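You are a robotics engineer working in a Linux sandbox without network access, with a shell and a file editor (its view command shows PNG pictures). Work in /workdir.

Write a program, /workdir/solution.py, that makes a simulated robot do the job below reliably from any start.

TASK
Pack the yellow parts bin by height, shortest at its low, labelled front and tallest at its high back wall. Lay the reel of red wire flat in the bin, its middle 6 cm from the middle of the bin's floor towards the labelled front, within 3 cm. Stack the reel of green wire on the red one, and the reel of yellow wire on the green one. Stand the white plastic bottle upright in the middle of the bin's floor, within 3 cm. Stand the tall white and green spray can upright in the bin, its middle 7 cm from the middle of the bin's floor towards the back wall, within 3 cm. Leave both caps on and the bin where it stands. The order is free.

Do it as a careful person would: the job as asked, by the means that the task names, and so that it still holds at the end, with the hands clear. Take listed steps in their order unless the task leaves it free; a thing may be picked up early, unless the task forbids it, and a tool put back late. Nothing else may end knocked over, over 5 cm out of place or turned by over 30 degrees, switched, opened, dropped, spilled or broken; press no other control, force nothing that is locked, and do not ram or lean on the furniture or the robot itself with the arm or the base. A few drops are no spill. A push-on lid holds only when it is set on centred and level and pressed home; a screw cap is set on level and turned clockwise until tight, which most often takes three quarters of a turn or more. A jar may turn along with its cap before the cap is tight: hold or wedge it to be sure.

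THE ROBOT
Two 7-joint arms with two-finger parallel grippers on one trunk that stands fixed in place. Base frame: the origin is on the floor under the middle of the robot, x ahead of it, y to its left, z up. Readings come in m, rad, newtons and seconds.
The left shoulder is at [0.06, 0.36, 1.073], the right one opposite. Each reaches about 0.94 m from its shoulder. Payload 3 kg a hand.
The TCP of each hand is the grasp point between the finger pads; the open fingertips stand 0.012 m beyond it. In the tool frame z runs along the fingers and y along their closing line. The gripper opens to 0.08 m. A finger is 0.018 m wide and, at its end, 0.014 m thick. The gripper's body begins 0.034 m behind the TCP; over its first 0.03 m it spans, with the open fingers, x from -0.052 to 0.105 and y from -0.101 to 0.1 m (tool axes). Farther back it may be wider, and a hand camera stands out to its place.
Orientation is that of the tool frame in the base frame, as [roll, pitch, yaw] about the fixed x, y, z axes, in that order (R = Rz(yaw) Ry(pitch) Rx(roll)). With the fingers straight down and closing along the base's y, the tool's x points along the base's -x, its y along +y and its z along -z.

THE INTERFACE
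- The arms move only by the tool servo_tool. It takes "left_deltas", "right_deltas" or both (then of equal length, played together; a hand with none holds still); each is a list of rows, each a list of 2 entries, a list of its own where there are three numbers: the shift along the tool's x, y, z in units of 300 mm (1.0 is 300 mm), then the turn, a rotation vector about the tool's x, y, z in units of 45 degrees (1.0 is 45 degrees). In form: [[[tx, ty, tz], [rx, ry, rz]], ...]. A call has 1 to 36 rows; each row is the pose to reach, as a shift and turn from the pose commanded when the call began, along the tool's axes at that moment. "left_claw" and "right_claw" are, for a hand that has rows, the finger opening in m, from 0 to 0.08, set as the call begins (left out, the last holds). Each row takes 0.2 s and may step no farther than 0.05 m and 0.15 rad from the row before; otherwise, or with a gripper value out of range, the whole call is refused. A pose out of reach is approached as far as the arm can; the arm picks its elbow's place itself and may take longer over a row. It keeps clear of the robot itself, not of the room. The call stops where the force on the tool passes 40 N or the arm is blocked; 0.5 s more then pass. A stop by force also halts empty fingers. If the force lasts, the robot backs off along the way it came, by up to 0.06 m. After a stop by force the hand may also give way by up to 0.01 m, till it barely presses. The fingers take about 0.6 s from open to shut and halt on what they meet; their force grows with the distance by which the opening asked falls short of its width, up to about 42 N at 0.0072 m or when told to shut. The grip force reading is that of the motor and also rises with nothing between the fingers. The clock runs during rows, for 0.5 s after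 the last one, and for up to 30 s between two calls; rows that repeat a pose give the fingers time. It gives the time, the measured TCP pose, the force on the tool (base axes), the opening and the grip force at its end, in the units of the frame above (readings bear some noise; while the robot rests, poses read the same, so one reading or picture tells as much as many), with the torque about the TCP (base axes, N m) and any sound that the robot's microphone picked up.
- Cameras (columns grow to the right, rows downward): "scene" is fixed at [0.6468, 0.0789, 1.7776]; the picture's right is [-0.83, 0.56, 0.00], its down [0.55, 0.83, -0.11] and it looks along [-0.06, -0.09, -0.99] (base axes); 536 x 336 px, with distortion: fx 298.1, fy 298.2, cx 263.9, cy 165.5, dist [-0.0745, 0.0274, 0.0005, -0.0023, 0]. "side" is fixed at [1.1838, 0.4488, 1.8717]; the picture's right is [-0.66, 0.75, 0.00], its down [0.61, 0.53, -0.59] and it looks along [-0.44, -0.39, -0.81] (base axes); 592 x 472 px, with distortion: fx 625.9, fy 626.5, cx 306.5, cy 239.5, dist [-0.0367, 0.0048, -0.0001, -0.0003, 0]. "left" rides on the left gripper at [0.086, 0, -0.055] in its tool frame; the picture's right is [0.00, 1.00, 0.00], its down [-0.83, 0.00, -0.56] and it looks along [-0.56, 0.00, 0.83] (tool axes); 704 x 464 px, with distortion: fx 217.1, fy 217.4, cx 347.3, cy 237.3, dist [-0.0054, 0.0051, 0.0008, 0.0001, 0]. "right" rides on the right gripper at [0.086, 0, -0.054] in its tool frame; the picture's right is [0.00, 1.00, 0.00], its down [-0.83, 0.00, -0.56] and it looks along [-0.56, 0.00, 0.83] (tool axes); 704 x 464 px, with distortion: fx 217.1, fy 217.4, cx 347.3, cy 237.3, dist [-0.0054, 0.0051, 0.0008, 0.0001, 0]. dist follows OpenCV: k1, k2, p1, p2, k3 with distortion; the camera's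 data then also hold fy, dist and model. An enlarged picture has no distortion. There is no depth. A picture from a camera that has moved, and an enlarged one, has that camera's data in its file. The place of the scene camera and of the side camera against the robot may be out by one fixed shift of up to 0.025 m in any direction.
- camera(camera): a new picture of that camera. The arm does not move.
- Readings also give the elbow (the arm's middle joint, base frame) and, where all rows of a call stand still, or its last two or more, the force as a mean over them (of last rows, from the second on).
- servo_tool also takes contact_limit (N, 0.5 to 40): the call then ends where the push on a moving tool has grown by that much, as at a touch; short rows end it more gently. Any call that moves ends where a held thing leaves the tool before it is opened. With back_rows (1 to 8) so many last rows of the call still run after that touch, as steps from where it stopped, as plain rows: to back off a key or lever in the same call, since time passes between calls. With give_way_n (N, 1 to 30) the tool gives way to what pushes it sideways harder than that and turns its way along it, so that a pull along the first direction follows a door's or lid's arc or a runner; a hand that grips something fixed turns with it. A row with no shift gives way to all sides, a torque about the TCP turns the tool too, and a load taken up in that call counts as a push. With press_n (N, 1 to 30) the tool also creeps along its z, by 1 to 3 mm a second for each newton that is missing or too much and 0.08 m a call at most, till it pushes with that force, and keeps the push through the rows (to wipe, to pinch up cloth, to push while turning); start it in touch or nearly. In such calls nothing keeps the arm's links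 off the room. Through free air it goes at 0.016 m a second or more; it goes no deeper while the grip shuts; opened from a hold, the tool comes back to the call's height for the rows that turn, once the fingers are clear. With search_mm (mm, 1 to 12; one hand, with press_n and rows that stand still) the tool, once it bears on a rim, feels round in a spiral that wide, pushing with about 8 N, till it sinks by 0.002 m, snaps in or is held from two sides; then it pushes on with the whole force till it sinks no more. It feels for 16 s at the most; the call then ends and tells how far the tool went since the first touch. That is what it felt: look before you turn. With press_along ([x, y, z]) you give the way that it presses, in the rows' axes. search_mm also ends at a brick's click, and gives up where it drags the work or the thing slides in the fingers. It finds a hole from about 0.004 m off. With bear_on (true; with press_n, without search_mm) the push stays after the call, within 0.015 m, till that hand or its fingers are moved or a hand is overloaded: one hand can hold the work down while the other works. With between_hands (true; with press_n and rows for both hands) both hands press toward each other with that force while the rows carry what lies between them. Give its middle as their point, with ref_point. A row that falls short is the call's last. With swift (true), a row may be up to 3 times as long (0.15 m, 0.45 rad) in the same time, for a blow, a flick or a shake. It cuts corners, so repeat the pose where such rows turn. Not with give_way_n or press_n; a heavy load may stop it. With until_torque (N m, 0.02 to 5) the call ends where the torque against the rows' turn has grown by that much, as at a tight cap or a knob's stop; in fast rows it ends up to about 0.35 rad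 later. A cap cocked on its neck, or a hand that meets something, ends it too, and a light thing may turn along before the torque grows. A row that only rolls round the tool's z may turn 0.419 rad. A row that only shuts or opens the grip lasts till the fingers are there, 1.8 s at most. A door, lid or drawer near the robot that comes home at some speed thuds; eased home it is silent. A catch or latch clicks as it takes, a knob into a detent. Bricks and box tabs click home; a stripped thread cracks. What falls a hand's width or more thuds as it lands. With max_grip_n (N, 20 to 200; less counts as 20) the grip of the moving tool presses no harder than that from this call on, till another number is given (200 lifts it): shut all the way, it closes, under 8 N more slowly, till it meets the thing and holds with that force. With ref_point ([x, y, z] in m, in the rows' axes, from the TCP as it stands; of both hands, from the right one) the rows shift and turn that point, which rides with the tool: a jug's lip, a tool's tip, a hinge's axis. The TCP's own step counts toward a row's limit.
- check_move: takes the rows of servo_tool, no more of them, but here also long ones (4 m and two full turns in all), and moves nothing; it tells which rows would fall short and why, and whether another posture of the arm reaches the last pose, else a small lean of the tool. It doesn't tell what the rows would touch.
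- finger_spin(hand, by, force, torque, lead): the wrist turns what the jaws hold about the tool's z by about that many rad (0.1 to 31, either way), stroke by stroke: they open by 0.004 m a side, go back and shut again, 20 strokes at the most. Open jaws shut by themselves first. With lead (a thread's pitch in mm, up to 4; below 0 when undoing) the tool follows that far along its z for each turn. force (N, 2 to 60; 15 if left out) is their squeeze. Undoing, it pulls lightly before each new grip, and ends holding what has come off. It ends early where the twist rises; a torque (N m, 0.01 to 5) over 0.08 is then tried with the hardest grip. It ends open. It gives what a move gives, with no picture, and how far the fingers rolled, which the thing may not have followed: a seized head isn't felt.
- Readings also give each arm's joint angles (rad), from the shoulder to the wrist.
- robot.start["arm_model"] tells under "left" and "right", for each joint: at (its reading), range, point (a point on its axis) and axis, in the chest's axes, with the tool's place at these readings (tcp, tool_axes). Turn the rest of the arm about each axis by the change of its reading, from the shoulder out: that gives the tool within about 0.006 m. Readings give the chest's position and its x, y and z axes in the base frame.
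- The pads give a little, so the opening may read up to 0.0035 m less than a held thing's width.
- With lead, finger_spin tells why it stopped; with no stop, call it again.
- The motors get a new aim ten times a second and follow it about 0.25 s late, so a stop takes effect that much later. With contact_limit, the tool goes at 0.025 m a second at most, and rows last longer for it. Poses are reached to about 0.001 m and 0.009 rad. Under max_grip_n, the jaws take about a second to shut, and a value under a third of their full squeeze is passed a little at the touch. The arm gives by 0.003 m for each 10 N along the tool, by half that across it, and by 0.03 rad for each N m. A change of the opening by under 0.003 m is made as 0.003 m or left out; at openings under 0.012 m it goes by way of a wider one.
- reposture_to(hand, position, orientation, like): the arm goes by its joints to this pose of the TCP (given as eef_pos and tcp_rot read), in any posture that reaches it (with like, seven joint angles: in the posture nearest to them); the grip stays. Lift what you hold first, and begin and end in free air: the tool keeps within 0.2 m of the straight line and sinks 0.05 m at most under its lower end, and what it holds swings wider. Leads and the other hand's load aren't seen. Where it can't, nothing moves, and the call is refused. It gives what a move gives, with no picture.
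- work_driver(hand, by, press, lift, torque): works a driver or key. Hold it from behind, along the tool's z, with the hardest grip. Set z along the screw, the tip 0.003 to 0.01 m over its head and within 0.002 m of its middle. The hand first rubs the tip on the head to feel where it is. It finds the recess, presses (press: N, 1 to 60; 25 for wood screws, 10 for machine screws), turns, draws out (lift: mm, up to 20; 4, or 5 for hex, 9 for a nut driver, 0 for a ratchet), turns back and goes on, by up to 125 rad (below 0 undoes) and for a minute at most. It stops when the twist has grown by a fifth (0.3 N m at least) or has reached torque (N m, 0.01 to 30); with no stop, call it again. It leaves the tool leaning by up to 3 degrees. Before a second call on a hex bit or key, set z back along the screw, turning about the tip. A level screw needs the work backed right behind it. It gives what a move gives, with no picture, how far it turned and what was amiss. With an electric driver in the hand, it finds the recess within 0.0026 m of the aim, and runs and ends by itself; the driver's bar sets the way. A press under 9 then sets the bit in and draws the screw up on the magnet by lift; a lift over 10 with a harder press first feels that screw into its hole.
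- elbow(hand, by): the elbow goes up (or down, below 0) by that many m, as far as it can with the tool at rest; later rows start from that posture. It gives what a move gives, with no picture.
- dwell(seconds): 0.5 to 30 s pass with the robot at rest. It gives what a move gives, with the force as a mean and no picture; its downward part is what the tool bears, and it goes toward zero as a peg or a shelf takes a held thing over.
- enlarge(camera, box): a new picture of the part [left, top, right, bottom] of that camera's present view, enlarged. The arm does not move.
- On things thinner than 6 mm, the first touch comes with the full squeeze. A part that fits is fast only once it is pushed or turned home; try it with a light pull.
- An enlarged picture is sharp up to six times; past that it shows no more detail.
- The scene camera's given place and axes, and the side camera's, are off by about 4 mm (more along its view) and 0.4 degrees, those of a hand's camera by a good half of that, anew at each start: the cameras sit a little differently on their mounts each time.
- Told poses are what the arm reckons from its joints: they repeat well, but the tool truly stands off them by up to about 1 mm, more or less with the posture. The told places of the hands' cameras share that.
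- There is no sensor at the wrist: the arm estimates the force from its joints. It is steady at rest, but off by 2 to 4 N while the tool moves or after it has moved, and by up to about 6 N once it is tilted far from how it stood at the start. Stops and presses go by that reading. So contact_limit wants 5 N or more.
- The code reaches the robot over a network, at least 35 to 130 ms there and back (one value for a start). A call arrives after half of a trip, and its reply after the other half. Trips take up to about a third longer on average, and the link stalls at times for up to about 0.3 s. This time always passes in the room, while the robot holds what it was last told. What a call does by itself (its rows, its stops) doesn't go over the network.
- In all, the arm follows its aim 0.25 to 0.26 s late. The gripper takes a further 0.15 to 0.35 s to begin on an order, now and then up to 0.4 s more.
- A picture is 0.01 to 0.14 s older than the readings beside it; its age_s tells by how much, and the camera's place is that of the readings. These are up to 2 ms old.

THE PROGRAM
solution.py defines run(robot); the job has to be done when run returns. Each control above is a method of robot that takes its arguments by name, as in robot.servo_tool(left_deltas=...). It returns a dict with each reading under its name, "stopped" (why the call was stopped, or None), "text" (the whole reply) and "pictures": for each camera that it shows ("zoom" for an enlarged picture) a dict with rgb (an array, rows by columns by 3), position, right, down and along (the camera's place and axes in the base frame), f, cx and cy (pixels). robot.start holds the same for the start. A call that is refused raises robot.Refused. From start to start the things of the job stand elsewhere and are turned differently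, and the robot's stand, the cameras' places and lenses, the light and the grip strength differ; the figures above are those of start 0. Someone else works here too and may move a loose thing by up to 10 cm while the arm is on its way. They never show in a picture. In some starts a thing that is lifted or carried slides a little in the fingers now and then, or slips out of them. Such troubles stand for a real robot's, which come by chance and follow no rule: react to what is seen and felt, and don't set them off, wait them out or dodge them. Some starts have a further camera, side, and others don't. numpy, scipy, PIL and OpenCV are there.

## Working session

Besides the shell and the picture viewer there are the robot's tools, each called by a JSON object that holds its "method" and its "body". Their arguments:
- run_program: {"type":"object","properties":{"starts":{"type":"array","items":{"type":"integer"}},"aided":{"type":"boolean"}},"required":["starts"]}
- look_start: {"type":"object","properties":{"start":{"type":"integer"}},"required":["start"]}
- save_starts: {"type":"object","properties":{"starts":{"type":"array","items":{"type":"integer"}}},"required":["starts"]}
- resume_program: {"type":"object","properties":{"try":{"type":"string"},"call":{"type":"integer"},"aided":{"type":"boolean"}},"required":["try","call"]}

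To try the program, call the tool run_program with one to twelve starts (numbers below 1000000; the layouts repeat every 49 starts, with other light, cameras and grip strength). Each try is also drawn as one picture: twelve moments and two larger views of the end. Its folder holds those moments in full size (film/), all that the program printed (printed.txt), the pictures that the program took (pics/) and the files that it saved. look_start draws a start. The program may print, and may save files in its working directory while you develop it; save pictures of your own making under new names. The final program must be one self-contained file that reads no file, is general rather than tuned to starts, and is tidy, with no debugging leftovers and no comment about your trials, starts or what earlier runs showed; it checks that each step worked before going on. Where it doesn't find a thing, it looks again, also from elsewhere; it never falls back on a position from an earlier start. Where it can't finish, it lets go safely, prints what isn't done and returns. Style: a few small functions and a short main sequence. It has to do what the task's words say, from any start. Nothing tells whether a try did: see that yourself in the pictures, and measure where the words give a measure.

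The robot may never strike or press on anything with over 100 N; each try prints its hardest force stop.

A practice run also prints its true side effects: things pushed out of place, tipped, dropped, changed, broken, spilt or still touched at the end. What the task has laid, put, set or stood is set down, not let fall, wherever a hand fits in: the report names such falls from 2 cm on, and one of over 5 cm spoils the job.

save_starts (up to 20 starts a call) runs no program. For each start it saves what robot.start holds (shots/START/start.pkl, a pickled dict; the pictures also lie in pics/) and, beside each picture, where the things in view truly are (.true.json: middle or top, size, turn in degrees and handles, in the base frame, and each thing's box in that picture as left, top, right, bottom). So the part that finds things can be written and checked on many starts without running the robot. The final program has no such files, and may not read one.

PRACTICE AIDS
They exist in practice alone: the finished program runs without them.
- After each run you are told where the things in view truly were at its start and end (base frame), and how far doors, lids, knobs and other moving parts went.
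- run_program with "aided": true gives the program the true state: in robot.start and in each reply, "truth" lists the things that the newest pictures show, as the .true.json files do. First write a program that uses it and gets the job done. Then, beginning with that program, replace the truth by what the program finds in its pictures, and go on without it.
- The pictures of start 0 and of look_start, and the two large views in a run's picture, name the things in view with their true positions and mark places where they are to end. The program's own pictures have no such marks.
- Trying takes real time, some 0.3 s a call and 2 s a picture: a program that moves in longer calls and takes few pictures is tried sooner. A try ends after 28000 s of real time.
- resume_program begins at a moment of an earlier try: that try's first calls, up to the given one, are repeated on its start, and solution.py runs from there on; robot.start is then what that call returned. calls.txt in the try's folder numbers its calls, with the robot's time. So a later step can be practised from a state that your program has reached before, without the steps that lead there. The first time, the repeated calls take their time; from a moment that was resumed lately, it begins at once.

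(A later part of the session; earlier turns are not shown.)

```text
right_elbow: [0.2811, -0.241, 1.2821]
right joints allow a turn about the tool's z of: [5.061, -1.396]
chest position: [0.0001, -0.0, 1.0731]
chest axes: [[1.0, 0.0001, -0.0001], [-0.0001, 1.0, 0.0001], [0.0001, -0.0001, 1.0]]
heard: thud
stopped in row 13 (right hand): the held thing left the tool; the commanded pose is now the measured one
  lost   t=38 rel [  27  -42 -228] tilt 90 z 0.2589 gap 0.0258 stopped in row 13 (right hand): the held thing left the tool; the commanded pose is now th 
TOPPLED red reel [0.631      0.154      0.791      1.57079633 1.57079633]

start 10: the program ran to its end; ended at 186 s after 135 calls; force stops 0; side effects: none; picture: runs/006_start10/film.png
truly, at the start (base frame, m): red wire reel middle [0.687, -0.327, 0.772], turned 95.0 degrees; parts bin top [0.742, 0.039, 0.764], turned -55.0 degrees; green wire reel middle [0.697, -0.188, 0.772], turned 16.0 degrees; yellow wire reel middle [0.705, 0.282, 0.772], turned 11.0 degrees; alcohol bottle middle [0.83, -0.15, 0.818], turned -90.0 degrees; activator can middle [0.77, -0.316, 0.837], turned -152.0 degrees; parts bin middle [0.742, 0.039, 0.822], turned -55.0 degrees; can cap middle [0.77, -0.316, 0.92], turned -152.0 degrees; radio aerial middle [0.923, 0.173, 0.859], turned to 0.6 degrees (shut -45.0, open 3.0); motor lead middle [0.947, 0.235, 0.863], turned to -0.0 degrees (shut 0.0, open 60.0); battery socket middle [0.971, 0.207, 0.869], turned to 0.0 degrees (shut -25.0, open 0.0); video lead middle [0.999, 0.261, 0.935], turned to 0.0 degrees (shut -50.0, open 50.0); video loom middle [0.987, 0.249, 0.898], turned to -0.0 degrees (shut -25.0, open 25.0); cab door middle [0.941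, 0.342, 0.862], turned to 0.0 degrees (shut 0.0, open 65.0); cooling fan middle [1.0, 0.297, 0.946], turned to 0.0 degrees (shut 0.0, open 360.0); rear wheel middle [0.932, 0.218, 0.796], turned to 0.0 degrees (shut 0.0, open 360.0)
truly, at the end (base frame, m): red wire reel middle [0.707, -0.002, 0.776], turned 74.0 degrees; parts bin top [0.742, 0.039, 0.764], turned -55.0 degrees; green wire reel middle [0.708, -0.005, 0.8], turned 163.0 degrees; yellow wire reel middle [0.709, -0.005, 0.824], turned -11.0 degrees; alcohol bottle middle [0.749, 0.044, 0.822], turned -55.0 degrees; activator can middle [0.801, 0.081, 0.841], turned -127.0 degrees
truly, parts that move: radio aerial turns from -45 (shut) to 3 (open) degrees: 0.6 at the start, 0.6 to 0.6 on the way, 0.6 at the end; motor lead turns from 0 (shut) to 60 (open) degrees: -0 at the start, -0 to -0 on the way, -0 at the end; battery socket turns from -25 (shut) to 0 (open) degrees: 0 at the start, 0 to 0 on the way, 0 at the end; video lead turns from -50 (shut) to 50 (open) degrees: 0 at the start, 0 to 0 on the way, 0 at the end; video loom turns from -25 (shut) to 25 (open) degrees: -0 at the start, -0 to -0 on the way, -0 at the end; cab door turns from 0 (shut) to 65 (open) degrees: 0 at the start, 0 to 0 on the way, 0 at the end; cooling fan turns from 0 (shut) to 360 (open) degrees: 0 at the start, 0 to 0 on the way, 0 at the end; rear wheel turns from 0 (shut) to 360 (open) degrees: 0 at the start, 0 to 0 on the way, 0 at the end
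1, 1.229, 0.644]
right_elbow: [0.2919, -0.308, 1.2971]
right joints allow a turn about the tool's z of: [1.571, -4.887]
chest position: [0.0002, 0.0001, 1.0729]
chest axes: [[1.0, 0.0, -0.0001], [0.0, 1.0, 0.0], [0.0001, 0.0, 1.0]]
heard: thud
stopped in row 6 (right hand): the held thing left the tool; the commanded pose is now the measured one
  lost   t=62 rel [  -2    2 -178] tilt 0 z 0.1905 gap 0.0 stopped in row 6 (right hand): the held thing left the tool; the commanded pose is now the 
green reel right [ 0.694 -0.191  0.789  5.76   0.262] [ 7.070e-01 -2.000e-03  8.170e-01  2.007e+00  2.620e-01] 0.0261 0.0079
  shut   t=73 rel [  0   0 -16] tilt 0 z 0.0281 gap 0.052  
  lifted t=76 rel [  0  -2 -16] tilt 1 z 0.26 gap 0.052  
  over   t=81 rel [ -2  -1 -17] tilt 1 z 0.2615 gap 0.052  
  down   t=86 rel [ -2   0 -16] tilt 0 z 0.0565 gap 0.052 stopped in row 10 (right hand): the force on the tool changed by as much as was asked; the 
  done   t=90 rel [  -3    1 -219] tilt 0 z 0.2594 gap 0.061  
yellow reel left [0.705 0.282 0.789 2.967 0.349] [ 0.708 -0.005  0.841  2.531  0.349] 0.0346 0.0129
  shut   t=108 rel [  0   0 -17] tilt 0 z 0.0292 gap 0.0522  
  lifted t=110 rel [  0   0 -17] tilt 0 z 0.2593 gap 0.0522  
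  over   t=113 rel [ -1   0 -19] tilt 1 z 0.2607 gap 0.0517  
  down   t=118 rel [ -1   1 -18] tilt 1 z 0.0823 gap 0.0517 stopped in row 11 (left hand): the force on the tool changed by as much as was asked; the  
  done   t=121 rel [  -2    0 -196] tilt 0 z 0.2597 gap 0.0607  
bottle right [ 0.83  -0.15   0.871  0.    -0.175] [ 0.749  0.044  0.875  0.611 -0.175] 0.0403 0.0205
  shut   t=139 rel [  0   0 -51] tilt 0 z 0.1106 gap 0.03  
  lifted t=141 rel [  0  -1 -51] tilt 0 z 0.28 gap 0.03  
  over   t=143 rel [  0  -1 -51] tilt 1 z 0.2795 gap 0.03  
  down   t=148 rel [ -1  -1 -51] tilt 0 z 0.1148 gap 0.03 stopped in row 11 (right hand): the force on the tool changed by as much as was asked; the 
  done   t=152 rel [  -1    0 -216] tilt 0 z 0.2793 gap 0.039  
can right [ 0.77  -0.316  0.928  3.142  0.524] [0.802 0.081 0.932 3.578 0.524] 0.148 0.0412
  shut   t=164 rel [  0  -1 -76] tilt 0 z 0.1684 gap 0.051  
  lifted t=166 rel [  0   0 -75] tilt 1 z 0.3295 gap 0.051  
  over   t=170 rel [  1  -1 -77] tilt 1 z 0.3306 gap 0.051  
  down   t=174 rel [  1   1 -76] tilt 1 z 0.1727 gap 0.051 stopped in row 11 (right hand): the force on the tool changed by as much as was asked; the 
  done   t=178 rel [   0   -2 -233] tilt 0 z 0.3295 gap 0.06

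start 11: the program ran to its end; ended at 142 s after 105 calls; force stops 0; side effects: none; picture: runs/006_start11/film.png
truly, at the start (base frame, m): red wire reel middle [0.622, -0.198, 0.772], turned 167.0 degrees; parts bin top [0.71, 0.1, 0.764], turned -90.0 degrees; green wire reel middle [0.64, -0.08, 0.772], turned -90.0 degrees; yellow wire reel middle [0.664, 0.267, 0.772], turned 119.0 degrees; alcohol bottle middle [0.78, -0.1, 0.818], turned -90.0 degrees; activator can middle [0.791, -0.327, 0.837], turned -150.0 degrees; parts bin middle [0.71, 0.1, 0.822], turned -90.0 degrees; radio aerial middle [0.873, 0.223, 0.859], turned to 0.6 degrees (shut -45.0, open 3.0); lid middle [0.78, -0.1, 0.87], turned -90.0 degrees; motor lead middle [0.897, 0.285, 0.863], turned to -0.0 degrees (shut 0.0, open 60.0); can cap middle [0.791, -0.327, 0.92], turned -150.0 degrees; battery socket middle [0.921, 0.257, 0.869], turned to 0.0 degrees (shut -25.0, open 0.0); video lead middle [0.949, 0.311, 0.935], turned to 0.0 degrees (shut -50.0, open 50.0); video loom middle [0.937, 0.299, 0.898], turned to -0.0 degrees (shut -25.0, open 25.0); cooling fan middle [0.95, 0.347, 0.946], turned to 0.0 degrees (shut 0.0, open 360.0); rear wheel middle [0.882, 0.268, 0.796], turned to 0.0 degrees (shut 0.0, open 360.0)
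truly, at the end (base frame, m): red wire reel middle [0.658, 0.115, 0.776], turned 167.0 degrees; parts bin top [0.71, 0.1, 0.764], turned -90.0 degrees; green wire reel middle [0.658, 0.115, 0.8], turned -110.0 degrees; yellow wire reel middle [0.658, 0.115, 0.824], turned 120.0 degrees; alcohol bottle middle [0.718, 0.1, 0.822], turned -90.0 degrees; activator can middle [0.783, 0.1, 0.841], turned -130.0 degrees
truly, parts that move: radio aerial turns from -45 (shut) to 3 (open) degrees: 0.6 at the start, 0.6 to 0.6 on the way, 0.6 at the end; motor lead turns from 0 (shut) to 60 (open) degrees: -0 at the start, -0 to -0 on the way, -0 at the end; battery socket turns from -25 (shut) to 0 (open) degrees: 0 at the start, 0 to 0 on the way, 0 at the end; video lead turns from -50 (shut) to 50 (open) degrees: 0 at the start, 0 to 0 on the way, 0 at the end; video loom turns from -25 (shut) to 25 (open) degrees: -0 at the start, -0 to -0 on the way, -0 at the end; cooling fan turns from 0 (shut) to 360 (open) degrees: 0 at the start, 0 to 0 on the way, 0 at the end; rear wheel turns from 0 (shut) to 360 (open) degrees: 0 at the start, 0 to 0 on the way, 0 at the end; cab door turns from 0 (shut) to 65 (open) degrees: 0 at the start, 0 to 0 on the way, 0 at the end
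red reel right [ 0.622 -0.198  0.789  4.712  0.367] [ 0.659  0.114  0.807 -1.571  0.367] 0.0346 0.0035
  shut   t=20 rel [  0   1 -16] tilt 0 z 0.0284 gap 0.0518  
  lifted t=22 rel [  0  -1 -17] tilt 0 z 0.2596 gap 0.0518  
  over   t=25 rel [ -1   0 -16] tilt 1 z 0.2612 gap 0.0518  
  down   t=31 rel [  0  -1 -16] tilt 0 z 0.0423 gap 0.0518  
  done   t=34 rel [  -1    0 -242] tilt 0 z 0.2579 gap 0.0609  
green reel right [ 0.64  -0.08   0.789  5.411  0.262] [0.658 0.115 0.817 5.061 0.262] 0.0234 0.0076
  shut   t=42 rel [  0   0 -17] tilt 0 z 0.0289 gap 0.0528  
  lifted t=45 rel [ -1   0 -17] tilt 0 z 0.2597 gap 0.0528  
  over   t=47 rel [ -1   0 -16] tilt 1 z 0.2605 gap 0.0528  
  down   t=52 rel [  0   0 -17] tilt 0 z 0.0571 gap 0.0528 stopped in row 11 (right hand): the force on the tool changed by as much as was asked; the 
  done   t=56 rel [  -1    0 -220] tilt 0 z 0.2597 gap 0.0619  
yellow reel left [0.664 0.267 0.789 4.712 0.   ] [0.658 0.115 0.841 4.712 0.   ] 0.037 0.015
  shut   t=70 rel [  1   0 -17] tilt 0 z 0.0293 gap 0.0518  
  lifted t=72 rel [  0   0 -18] tilt 0 z 0.2597 gap 0.0518  
  over   t=74 rel [  0   0 -17] tilt 0 z 0.26 gap 0.0518  
  down   t=79 rel [  0   1 -17] tilt 0 z 0.0813 gap 0.0518 stopped in row 11 (left hand): the force on the tool changed by as much as was asked; the  
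  done   t=83 rel [   0   -1 -196] tilt 0 z 0.2598 gap 0.0609  
bottle right [ 0.78  -0.1    0.871  0.349 -0.175] [ 0.719  0.1    0.875  0.349 -0.175] 0.0376 0.0205
  shut   t=96 rel [  0   0 -51] tilt 0 z 0.1106 gap 0.0297  
  lifted t=98 rel [  0   0 -51] tilt 1 z 0.2795 gap 0.0297  
  over   t=100 rel [ -1   1 -52] tilt 1 z 0.2819 gap 0.0297  
  down   t=105 rel [ -1   0 -51] tilt 0 z 0.1146 gap 0.0297 stopped in row 11 (right hand): the force on the tool changed by as much as was asked; the 
  done   t=108 rel [   0    1 -216] tilt 0 z 0.2797 gap 0.0388  
can right [ 0.791 -0.327  0.928  3.142  0.524] [0.783 0.1   0.932 3.491 0.524] 0.1726 0.0389
  shut   t=121 rel [  0   0 -75] tilt 0 z 0.1672 gap 0.0508  
  lifted t=123 rel [ -1   0 -75] tilt 0 z 0.3296 gap 0.0508  
  over   t=126 rel [ -1  -1 -75] tilt 0 z 0.3318 gap 0.0508  
  down   t=131 rel [  0  -1 -74] tilt 0 z 0.1712 gap 0.0508 stopped in row 11 (right hand): the force on the tool changed by as much as was asked; the 
  done   t=135 rel [   0    0 -234] tilt 0 z 0.3299 gap 0.0595

start 12: the program ran to its end; ended at 151 s after 110 calls; force stops 0; side effects: none; picture: runs/006_start12/film.png
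truly, at the start (base frame, m): red wire reel middle [0.677, -0.239, 0.772], turned -141.0 degrees; parts bin top [0.71, 0.05, 0.764], turned -90.0 degrees; green wire reel middle [0.663, -0.114, 0.772], turned 4.0 degrees; yellow wire reel middle [0.676, 0.366, 0.772], turned 86.0 degrees; alcohol bottle middle [0.741, -0.107, 0.818], turned 180.0 degrees; activator can middle [0.608, -0.392, 0.837], turned -153.0 degrees; can cap middle [0.608, -0.392, 0.92], turned -153.0 degrees; lid middle [0.741, -0.107, 0.87], turned 180.0 degrees; parts bin middle [0.71, 0.05, 0.822], turned -90.0 degrees; radio aerial middle [0.873, 0.173, 0.859], turned to 0.6 degrees (shut -45.0, open 3.0); motor lead middle [0.897, 0.235, 0.863], turned to -0.0 degrees (shut 0.0, open 60.0); battery socket middle [0.921, 0.207, 0.869], turned to 0.0 degrees (shut -25.0, open 0.0); video lead middle [0.949, 0.261, 0.935], turned to 0.0 degrees (shut -50.0, open 50.0); video loom middle [0.937, 0.249, 0.898], turned to -0.0 degrees (shut -25.0, open 25.0); cab door middle [0.891, 0.342, 0.862], turned to 0.0 degrees (shut 0.0, open 65.0); rear wheel middle [0.882, 0.218, 0.796], turned to 0.0 degrees (shut 0.0, open 360.0)
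truly, at the end (base frame, m): red wire reel middle [0.66, 0.036, 0.776], turned -141.0 degrees; parts bin top [0.71, 0.05, 0.764], turned -90.0 degrees; green wire reel middle [0.661, 0.034, 0.8], turned -117.0 degrees; yellow wire reel middle [0.661, 0.034, 0.824], turned 84.0 degrees; alcohol bottle middle [0.719, 0.05, 0.822], turned 90.0 degrees; activator can middle [0.784, 0.05, 0.841], turned -152.0 degrees
truly, parts that move: radio aerial turns from -45 (shut) to 3 (open) degrees: 0.6 at the start, 0.6 to 0.6 on the way, 0.6 at the end; motor lead turns from 0 (shut) to 60 (open) degrees: -0 at the start, -0 to -0 on the way, -0 at the end; battery socket turns from -25 (shut) to 0 (open) degrees: 0 at the start, 0 to 0 on the way, 0 at the end; video lead turns from -50 (shut) to 50 (open) degrees: 0 at the start, 0 to 0 on the way, 0 at the end; video loom turns from -25 (shut) to 25 (open) degrees: -0 at the start, -0 to -0 on the way, -0 at the end; cab door turns from 0 (shut) to 65 (open) degrees: 0 at the start, 0 to 0 on the way, 0 at the end; rear wheel turns from 0 (shut) to 360 (open) degrees: 0 at the start, 0 to 0 on the way, 0 at the end; cooling fan turns from 0 (shut) to 360 (open) degrees: 0 at the start, 0 to 0 on the way, 0 at the end
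 0.807 1.571 0.367] 0.0346 0.0035
  shut   t=21 rel [  0   0 -17] tilt 0 z 0.0289 gap 0.052  
  lifted t=23 rel [  0   0 -17] tilt 0 z 0.2588 gap 0.052  
  over   t=25 rel [  1   0 -16] tilt 0 z 0.2602 gap 0.052  
  down   t=31 rel [  1   0 -17] tilt 0 z 0.0418 gap 0.052  
  done   t=35 rel [   0   -1 -243] tilt 0 z 0.2586 gap 0.0612  
green reel right [ 0.663 -0.114  0.789  3.84   0.367] [0.66  0.036 0.817 1.571 0.367] 0.0081 0.0057
  shut   t=46 rel [  0   0 -17] tilt 0 z 0.0286 gap 0.053  
  lifted t=48 rel [  0   0 -16] tilt 1 z 0.259 gap 0.053  
  over   t=52 rel [ -1   0 -16] tilt 0 z 0.2603 gap 0.052  
  down   t=58 rel [ -1   0 -17] tilt 0 z 0.0573 gap 0.052 stopped in row 11 (right hand): the force on the tool changed by as much as was asked; the 
  done   t=62 rel [  -3   -1 -219] tilt 0 z 0.2593 gap 0.0612  
yellow reel left [0.676 0.366 0.789 1.396 0.175] [0.661 0.034 0.841 1.396 0.175] 0.0356 0.0163
MOVED at [('yellow reel', array([ 0.049, -0.02 ,  0.   , -0.035,  0.   ]))]
yellow reel left [0.725 0.346 0.789 1.396 0.175] [0.661 0.034 0.841 1.396 0.175] 0.0356 0.0163
  shut   t=82 rel [  0   2 -16] tilt 0 z 0.0285 gap 0.0526  
  lifted t=84 rel [  1   0 -17] tilt 1 z 0.2596 gap 0.0526  
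  over   t=87 rel [  0   0 -17] tilt 1 z 0.2588 gap 0.0526  
  down   t=92 rel [  0   0 -17] tilt 0 z 0.0805 gap 0.0526 stopped in row 11 (left hand): the force on the tool changed by as much as was asked; the  
  done   t=95 rel [   1   -1 -196] tilt 0 z 0.2602 gap 0.0616  
bottle right [ 0.741 -0.107  0.871  0.873 -0.175] [ 0.719  0.05   0.875  5.585 -0.175] 0.0251 0.0205
  shut   t=109 rel [  0   0 -52] tilt 0 z 0.1111 gap 0.0298  
  lifted t=110 rel [  0  -1 -52] tilt 1 z 0.2792 gap 0.0298  
  over   t=114 rel [  0  -1 -51] tilt 0 z 0.2808 gap 0.0298  
  down   t=119 rel [  0   0 -52] tilt 0 z 0.1151 gap 0.0298 stopped in row 11 (right hand): the force on the tool changed by as much as was asked; the 
  done   t=123 rel [   0    0 -216] tilt 0 z 0.2792 gap 0.0388  
can right [ 0.608 -0.392  0.928  0.175 -0.349] [ 0.783  0.05   0.932  0.175 -0.349] 0.1731 0.0414
  shut   t=133 rel [  0   0 -76] tilt 0 z 0.1675 gap 0.0522  
  lifted t=134 rel [  0   0 -75] tilt 0 z 0.3296 gap 0.0522  
  over   t=138 rel [  1   0 -75] tilt 0 z 0.3316 gap 0.0522  
  down   t=143 rel [  1   0 -74] tilt 0 z 0.1714 gap 0.0522 stopped in row 11 (right hand): the force on the tool changed by as much as was asked; the 
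  done   t=147 rel [   1    0 -234] tilt 0 z 0.3297 gap 0.0612

start 13: the program ran to its end; ended at 147 s after 106 calls; force stops 0; side effects: none; picture: runs/006_start13/film.png
truly, at the start (base frame, m): red wire reel middle [0.645, -0.313, 0.772], turned 121.0 degrees; parts bin top [0.716, 0.024, 0.764], turned 174.0 degrees; green wire reel middle [0.641, -0.216, 0.772], turned -135.0 degrees; yellow wire reel middle [0.675, 0.27, 0.772], turned -25.0 degrees; alcohol bottle middle [0.794, -0.234, 0.818], turned -7.0 degrees; activator can middle [0.799, -0.338, 0.837], turned 95.0 degrees; parts bin middle [0.716, 0.024, 0.822], turned 174.0 degrees; radio aerial middle [0.873, 0.123, 0.859], turned to 0.6 degrees (shut -45.0, open 3.0); can cap middle [0.799, -0.338, 0.92], turned 95.0 degrees; motor lead middle [0.897, 0.185, 0.863], turned to -0.0 degrees (shut 0.0, open 60.0); battery socket middle [0.921, 0.157, 0.869], turned to 0.0 degrees (shut -25.0, open 0.0); rear wheel middle [0.882, 0.168, 0.796], turned to 0.0 degrees (shut 0.0, open 360.0); lid middle [0.794, -0.234, 0.87], turned -7.0 degrees; video loom middle [0.937, 0.199, 0.898], turned to -0.0 degrees (shut -25.0, open 25.0); cab door middle [0.891, 0.292, 0.862], turned to 0.0 degrees (shut 0.0, open 65.0); video lead middle [0.949, 0.211, 0.935], turned to 0.0 degrees (shut -50.0, open 50.0)
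truly, at the end (base frame, m): red wire reel middle [0.735, 0.075, 0.776], turned 156.0 degrees; parts bin top [0.716, 0.024, 0.764], turned 174.0 degrees; green wire reel middle [0.734, 0.076, 0.8], turned -131.0 degrees; yellow wire reel middle [0.733, 0.076, 0.824], turned -60.0 degrees; alcohol bottle middle [0.712, 0.011, 0.822], turned -3.0 degrees; activator can middle [0.708, -0.049, 0.841], turned 99.0 degrees
truly, parts that move: radio aerial turns from -45 (shut) to 3 (open) degrees: 0.6 at the start, 0.6 to 0.6 on the way, 0.6 at the end; motor lead turns from 0 (shut) to 60 (open) degrees: -0 at the start, -0 to -0 on the way, -0 at the end; battery socket turns from -25 (shut) to 0 (open) degrees: 0 at the start, 0 to 0 on the way, 0 at the end; rear wheel turns from 0 (shut) to 360 (open) degrees: 0 at the start, 0 to 0 on the way, 0 at the end; video loom turns from -25 (shut) to 25 (open) degrees: -0 at the start, -0 to -0 on the way, -0 at the end; cab door turns from 0 (shut) to 65 (open) degrees: 0 at the start, 0 to 0 on the way, 0 at the end; video lead turns from -50 (shut) to 50 (open) degrees: 0 at the start, 0 to 0 on the way, 0 at the end; cooling fan turns from 0 (shut) to 360 (open) degrees: 0 at the start, 0 to 0 on the way, 0 at the end
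red reel right [ 0.645 -0.313  0.789  2.443  0.367] [0.735 0.073 0.807 3.037 0.367] 0.0289 0.0035
  shut   t=21 rel [  0   0 -17] tilt 0 z 0.0288 gap 0.0525  
  lifted t=24 rel [  0   0 -17] tilt 0 z 0.2601 gap 0.0525  
  over   t=27 rel [  0  -1 -17] tilt 0 z 0.2616 gap 0.0525  
  down   t=32 rel [  0  -1 -17] tilt 0 z 0.0413 gap 0.0525  
  done   t=36 rel [   2   -1 -242] tilt 0 z 0.2583 gap 0.0614  
green reel right [ 0.641 -0.216  0.789  3.142  0.262] [0.735 0.075 0.817 9.495 0.262] 0.0257 0.0074
  shut   t=45 rel [  0  -1 -16] tilt 0 z 0.0283 gap 0.0523  
  lifted t=47 rel [  0  -1 -16] tilt 0 z 0.2598 gap 0.0523  
  over   t=50 rel [  0  -1 -16] tilt 1 z 0.2588 gap 0.0523  
  down   t=55 rel [  0  -1 -16] tilt 0 z 0.0563 gap 0.0523 stopped in row 11 (right hand): the force on the tool changed by as much as was asked; the 
  done   t=59 rel [   2    0 -220] tilt 0 z 0.26 gap 0.0613  
yellow reel left [0.675 0.27  0.789 3.665 0.   ] [0.734 0.076 0.841 9.32  0.   ] 0.029 0.0135
  shut   t=78 rel [  1   1 -17] tilt 0 z 0.0287 gap 0.0522  
  lifted t=80 rel [  1   0 -17] tilt 0 z 0.2598 gap 0.0522  
  over   t=83 rel [  1   0 -16] tilt 0 z 0.2592 gap 0.0522  
  down   t=88 rel [  1   0 -17] tilt 0 z 0.0807 gap 0.0522 stopped in row 11 (left hand): the force on the tool changed by as much as was asked; the  
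  done   t=92 rel [   1    1 -196] tilt 0 z 0.2602 gap 0.0611  
bottle right [ 0.794 -0.234  0.871  5.411  0.   ] [0.715 0.015 0.875 5.48  0.   ] 0.0289 0.024
  shut   t=108 rel [  0   1 -51] tilt 0 z 0.1106 gap 0.0298  
  lifted t=110 rel [  0   1 -52] tilt 0 z 0.28 gap 0.0298  
  over   t=113 rel [  0   1 -51] tilt 0 z 0.2797 gap 0.0298  
  down   t=118 rel [  0   1 -51] tilt 0 z 0.1147 gap 0.0298 stopped in row 11 (right hand): the force on the tool changed by as much as was asked; the 
  done   t=121 rel [   0   -5 -216] tilt 0 z 0.2793 gap 0.0387  
can right [ 0.799 -0.338  0.928  0.     0.   ] [ 0.708 -0.049  0.932  6.353  0.   ] 0.1598 0.035
  shut   t=131 rel [  0   0 -76] tilt 0 z 0.1682 gap 0.0518  
  lifted t=132 rel [ -1   1 -76] tilt 1 z 0.3297 gap 0.0518  
  over   t=135 rel [ -1   0 -76] tilt 0 z 0.329 gap 0.0518  
  down   t=140 rel [ -1   0 -75] tilt 0 z 0.1724 gap 0.0518 stopped in row 11 (right hand): the force on the tool changed by as much as was asked; the 
  done   t=144 rel [   0   -1 -233] tilt 0 z 0.3295 gap 0.061

start 14: the program ran to its end; ended at 39 s after 27 calls; force stops 0; side effects: none; picture: runs/006_start14/film.png
truly, at the start (base frame, m): red wire reel middle [0.652, -0.239, 0.772], turned -154.0 degrees; parts bin top [0.71, 0.05, 0.764], turned -90.0 degrees; green wire reel middle [0.657, -0.111, 0.772], turned -25.0 degrees; yellow wire reel middle [0.683, 0.366, 0.772], turned -82.0 degrees; alcohol bottle middle [0.754, -0.162, 0.818], turned -25.0 degrees; activator can middle [0.766, -0.237, 0.837], turned 173.0 degrees; can cap middle [0.766, -0.237, 0.92], turned 173.0 degrees; lid middle [0.754, -0.162, 0.87], turned -25.0 degrees; radio aerial middle [0.873, 0.173, 0.859], turned to 0.6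 degrees (shut -45.0, open 3.0); motor lead middle [0.897, 0.235, 0.863], turned to -0.0 degrees (shut 0.0, open 60.0); cab door middle [0.891, 0.342, 0.862], turned to 0.0 degrees (shut 0.0, open 65.0); parts bin middle [0.71, 0.05, 0.822], turned -90.0 degrees; cooling fan middle [0.95, 0.297, 0.946], turned to 0.0 degrees (shut 0.0, open 360.0); video lead middle [0.949, 0.261, 0.935], turned to 0.0 degrees (shut -50.0, open 50.0); video loom middle [0.937, 0.249, 0.898], turned to -0.0 degrees (shut -25.0, open 25.0); battery socket middle [0.921, 0.207, 0.869], turned to 0.0 degrees (shut -25.0, open 0.0)
truly, at the end (base frame, m): red wire reel middle [0.651, 0.027, 0.776], turned 58.0 degrees; parts bin top [0.71, 0.05, 0.764], turned -90.0 degrees; green wire reel middle [0.657, -0.111, 0.772], turned -25.0 degrees; yellow wire reel middle [0.683, 0.366, 0.772], turned -82.0 degrees; alcohol bottle middle [0.754, -0.162, 0.818], turned -25.0 degrees; activator can middle [0.766, -0.237, 0.837], turned 173.0 degrees; can cap middle [0.766, -0.237, 0.92], turned 173.0 degrees
truly, parts that move: radio aerial turns from -45 (shut) to 3 (open) degrees: 0.6 at the start, 0.6 to 0.6 on the way, 0.6 at the end; motor lead turns from 0 (shut) to 60 (open) degrees: -0 at the start, -0 to -0 on the way, -0 at the end; cab door turns from 0 (shut) to 65 (open) degrees: 0 at the start, 0 to 0 on the way, 0 at the end; cooling fan turns from 0 (shut) to 360 (open) degrees: 0 at the start, 0 to 0 on the way, 0 at the end; video lead turns from -50 (shut) to 50 (open) degrees: 0 at the start, 0 to 0 on the way, 0 at the end; video loom turns from -25 (shut) to 25 (open) degrees: -0 at the start, -0 to -0 on the way, -0 at the end; battery socket turns from -25 (shut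) to 0 (open) degrees: 0 at the start, 0 to 0 on the way, 0 at the end; truck camera turns from 0 (shut) to 48 (open) degrees: -0 at the start, -0 to -0 on the way, -0 at the end
red reel right [ 0.652 -0.239  0.789  4.189  0.367] [0.659 0.036 0.807 1.571 0.367] 0.0243 0.0035
  shut   t=22 rel [  0   0 -18] tilt 0 z 0.0302 gap 0.0526  
  lifted t=24 rel [  1   0 -18] tilt 0 z 0.2594 gap 0.0526  
  over   t=31 rel [  10    4 -245] tilt 0 z 0.2606 gap 0.0 stopped in row 14 (right hand): the held thing left the tool; the commanded pose is now th 
SLIP es: [0.452, 0.791, 0.323, 1.018, -0.447, 1.662, -0.607]
right_elbow: [0.3001, -0.2139, 1.2399]
right joints allow a turn about the tool's z of: [2.793, -3.142]
chest position: [-0.0001, 0.0, 1.0731]
chest axes: [[1.0, 0.0001, 0.0002], [-0.0001, 1.0, 0.0001], [-0.0002, -0.0001, 1.0]]
heard: thud
stopped in row 14 (right hand): the held thing left the tool; the commanded pose is now the measured one
  lost   t=31 rel [  10    4 -245] tilt 0 z 0.2606 gap 0.0 stopped in row 14 (right hand): the held thing left the tool; the commanded pose is now th 
NOPLAN red reel {'red reel': array([0.651     , 0.027     , 0.776     , 2.58308729, 0.        ]), 'green reel': array([ 0.657     , -0.111     ,  0.772     ,  1.13446401,  0.        ]), 'yellow reel': array([0.683     , 0.366     , 0.772     , 0.13962634, 0.        ]), 'bottle': array([ 0.754     , -0.162     ,  0.8195    ,  1.13446401,  0.        ]), 'can': array([ 0.766     , -0.237     ,  0.852     ,  4.59021593,  0.        ]), 'bin': array([0.71, 0.05, 0.76, 0.  , 0.  ])}
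```

```bash
cd /workdir; for s in 0 1 4 8 10; do echo "== $s"; grep -E "^(red|green|yellow|bottle|can|MOVED|  lifted|  over|  shut|  down)" runs/006_start$s/printed.txt | cut -c1-150 | head -$([ $s = 4 ] && echo 14 || echo 9); done
```

```text
== 0
red reel right [ 0.657 -0.211  0.789  4.712  0.367] [ 0.659  0.114  0.807 -1.571  0.367] 0.0346 0.0035
  shut   t=20 rel [  0   1 -16] tilt 0 z 0.0285 gap 0.0528  
  lifted t=22 rel [ -1   0 -16] tilt 0 z 0.2602 gap 0.0528  
  over   t=25 rel [ -1   0 -17] tilt 0 z 0.2597 gap 0.0528  
  down   t=30 rel [ -1   0 -16] tilt 0 z 0.0422 gap 0.0528  
green reel right [ 0.652 -0.123  0.789  4.887  0.262] [0.659 0.115 0.817 5.061 0.262] 0.0224 0.0071
  shut   t=42 rel [ -1   1 -16] tilt 0 z 0.0282 gap 0.0523  
  lifted t=44 rel [   0   -7 -128] tilt 0 z 0.1401 gap 0.0 stopped in row 4 (right hand): the held thing left the tool; the commanded pose is now the 
green reel right [ 0.645 -0.125  0.789  4.887  0.262] [0.659 0.115 0.817 5.061 0.262] 0.0293 0.0071
== 1
red reel right [ 0.713 -0.256  0.789  0.349  0.367] [ 0.709  0.064  0.807 -1.571  0.367] 0.0257 0.0035
  shut   t=21 rel [  0   0 -17] tilt 0 z 0.0291 gap 0.052  
  lifted t=24 rel [ -1   0 -17] tilt 0 z 0.2589 gap 0.052  
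  over   t=28 rel [  0   0 -17] tilt 0 z 0.2602 gap 0.052  
  down   t=33 rel [ -1   0 -17] tilt 0 z 0.0417 gap 0.052  
green reel right [ 0.717 -0.141  0.789  4.363  0.367] [0.709 0.065 0.817 4.887 0.367] 0.0164 0.0049
  shut   t=46 rel [  0   0 -16] tilt 0 z 0.0281 gap 0.052  
  lifted t=47 rel [   6    5 -143] tilt 0 z 0.1547 gap 0.0 stopped in row 5 (right hand): the held thing left the tool; the commanded pose is now the 
green reel right [ 0.72  -0.148  0.789  4.363  0.262] [0.709 0.065 0.817 4.887 0.262] 0.0186 0.0091
== 4
red reel right [ 0.631 -0.288  0.789  1.571  0.367] [ 0.651 -0.005  0.807  1.658  0.367] 0.0284 0.0035
  shut   t=24 rel [  0   0 -17] tilt 0 z 0.029 gap 0.0528  
  lifted t=26 rel [ -1   0 -17] tilt 1 z 0.2598 gap 0.0525  
  over   t=29 rel [ -1   0 -17] tilt 0 z 0.2606 gap 0.0522  
  down   t=34 rel [ -1   0 -17] tilt 0 z 0.0412 gap 0.0522  
green reel right [ 0.634 -0.198  0.789  4.538  0.262] [ 0.652 -0.007  0.817  1.484  0.262] 0.0351 0.0096
MOVED near [('green reel', array([ 0.007, -0.047,  0.   ,  0.035,  0.   ]))]
green reel right [ 0.641 -0.245  0.789  1.396  0.262] [ 0.652 -0.007  0.817  1.484  0.262] 0.0251 0.0096
MOVED hover [('green reel', array([ 0.005, -0.044,  0.   ,  0.035,  0.   ]))]
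green reel right [ 0.646 -0.289  0.789  1.571  0.262] [ 0.652 -0.007  0.817  1.484  0.262] 0.0281 0.0096
  shut   t=66 rel [  0   0 -17] tilt 0 z 0.0295 gap 0.0528  
  lifted t=68 rel [  -1  -37 -229] tilt 0 z 0.2412 gap 0.0217 stopped in row 8 (right hand): the held thing left the tool; the commanded pose is now t
green reel right [ 0.683 -0.29   0.789  2.967  0.367] [ 0.652 -0.007  0.817  1.658  0.367] 0.0161 0.0073
  shut   t=81 rel [  0   0 -17] tilt 0 z 0.0289 gap 0.0525  
== 8
red reel right [ 0.685 -0.241  0.789  4.712  0.367] [ 0.709  0.114  0.807 -1.571  0.367] 0.0346 0.0035
  shut   t=20 rel [  0  -1 -17] tilt 0 z 0.0291 gap 0.0528  
  lifted t=21 rel [  -2    0 -179] tilt 0 z 0.1907 gap 0.0 stopped in row 6 (right hand): the held thing left the tool; the commanded pose is now the 
red reel right [ 0.685 -0.239  0.789  4.712  0.367] [ 0.709  0.114  0.807 -1.571  0.367] 0.0346 0.0035
  shut   t=31 rel [  0   0 -17] tilt 0 z 0.0291 gap 0.0518  
  lifted t=33 rel [  12  -12 -216] tilt 0 z 0.2276 gap 0.0358 stopped in row 7 (right hand): the held thing left the tool; the commanded pose is now t
red reel right [ 0.673 -0.25   0.789  4.712  0.367] [ 0.709  0.114  0.807 -1.571  0.367] 0.0346 0.0035
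  shut   t=43 rel [  0   1 -17] tilt 0 z 0.029 gap 0.0528  
  lifted t=46 rel [  0   0 -17] tilt 1 z 0.2601 gap 0.0528  
== 10
red reel right [ 0.687 -0.327  0.789  2.443  0.367] [ 7.080e-01 -2.000e-03  8.070e-01  2.182e+00  3.670e-01] 0.0153 0.0035
  shut   t=22 rel [  1   0 -17] tilt 0 z 0.0291 gap 0.0525  
  lifted t=24 rel [  1   1 -17] tilt 0 z 0.2594 gap 0.0525  
  over   t=26 rel [  0   0 -17] tilt 1 z 0.2604 gap 0.052  
  down   t=32 rel [  0  -1 -20] tilt 2 z 0.0423 gap 0.0517  
green reel right [ 0.697 -0.188  0.789  5.76   0.262] [ 7.070e-01 -2.000e-03  8.170e-01  2.007e+00  2.620e-01] 0.0239 0.0079
  shut   t=48 rel [  1   0 -17] tilt 0 z 0.0289 gap 0.0522  
  lifted t=50 rel [   0   -4 -185] tilt 0 z 0.1973 gap 0.0 stopped in row 6 (right hand): the held thing left the tool; the commanded pose is now the 
green reel right [ 0.695 -0.193  0.789  5.76   0.262] [ 7.070e-01 -2.000e-03  8.170e-01  2.007e+00  2.620e-01] 0.025 0.0079
```

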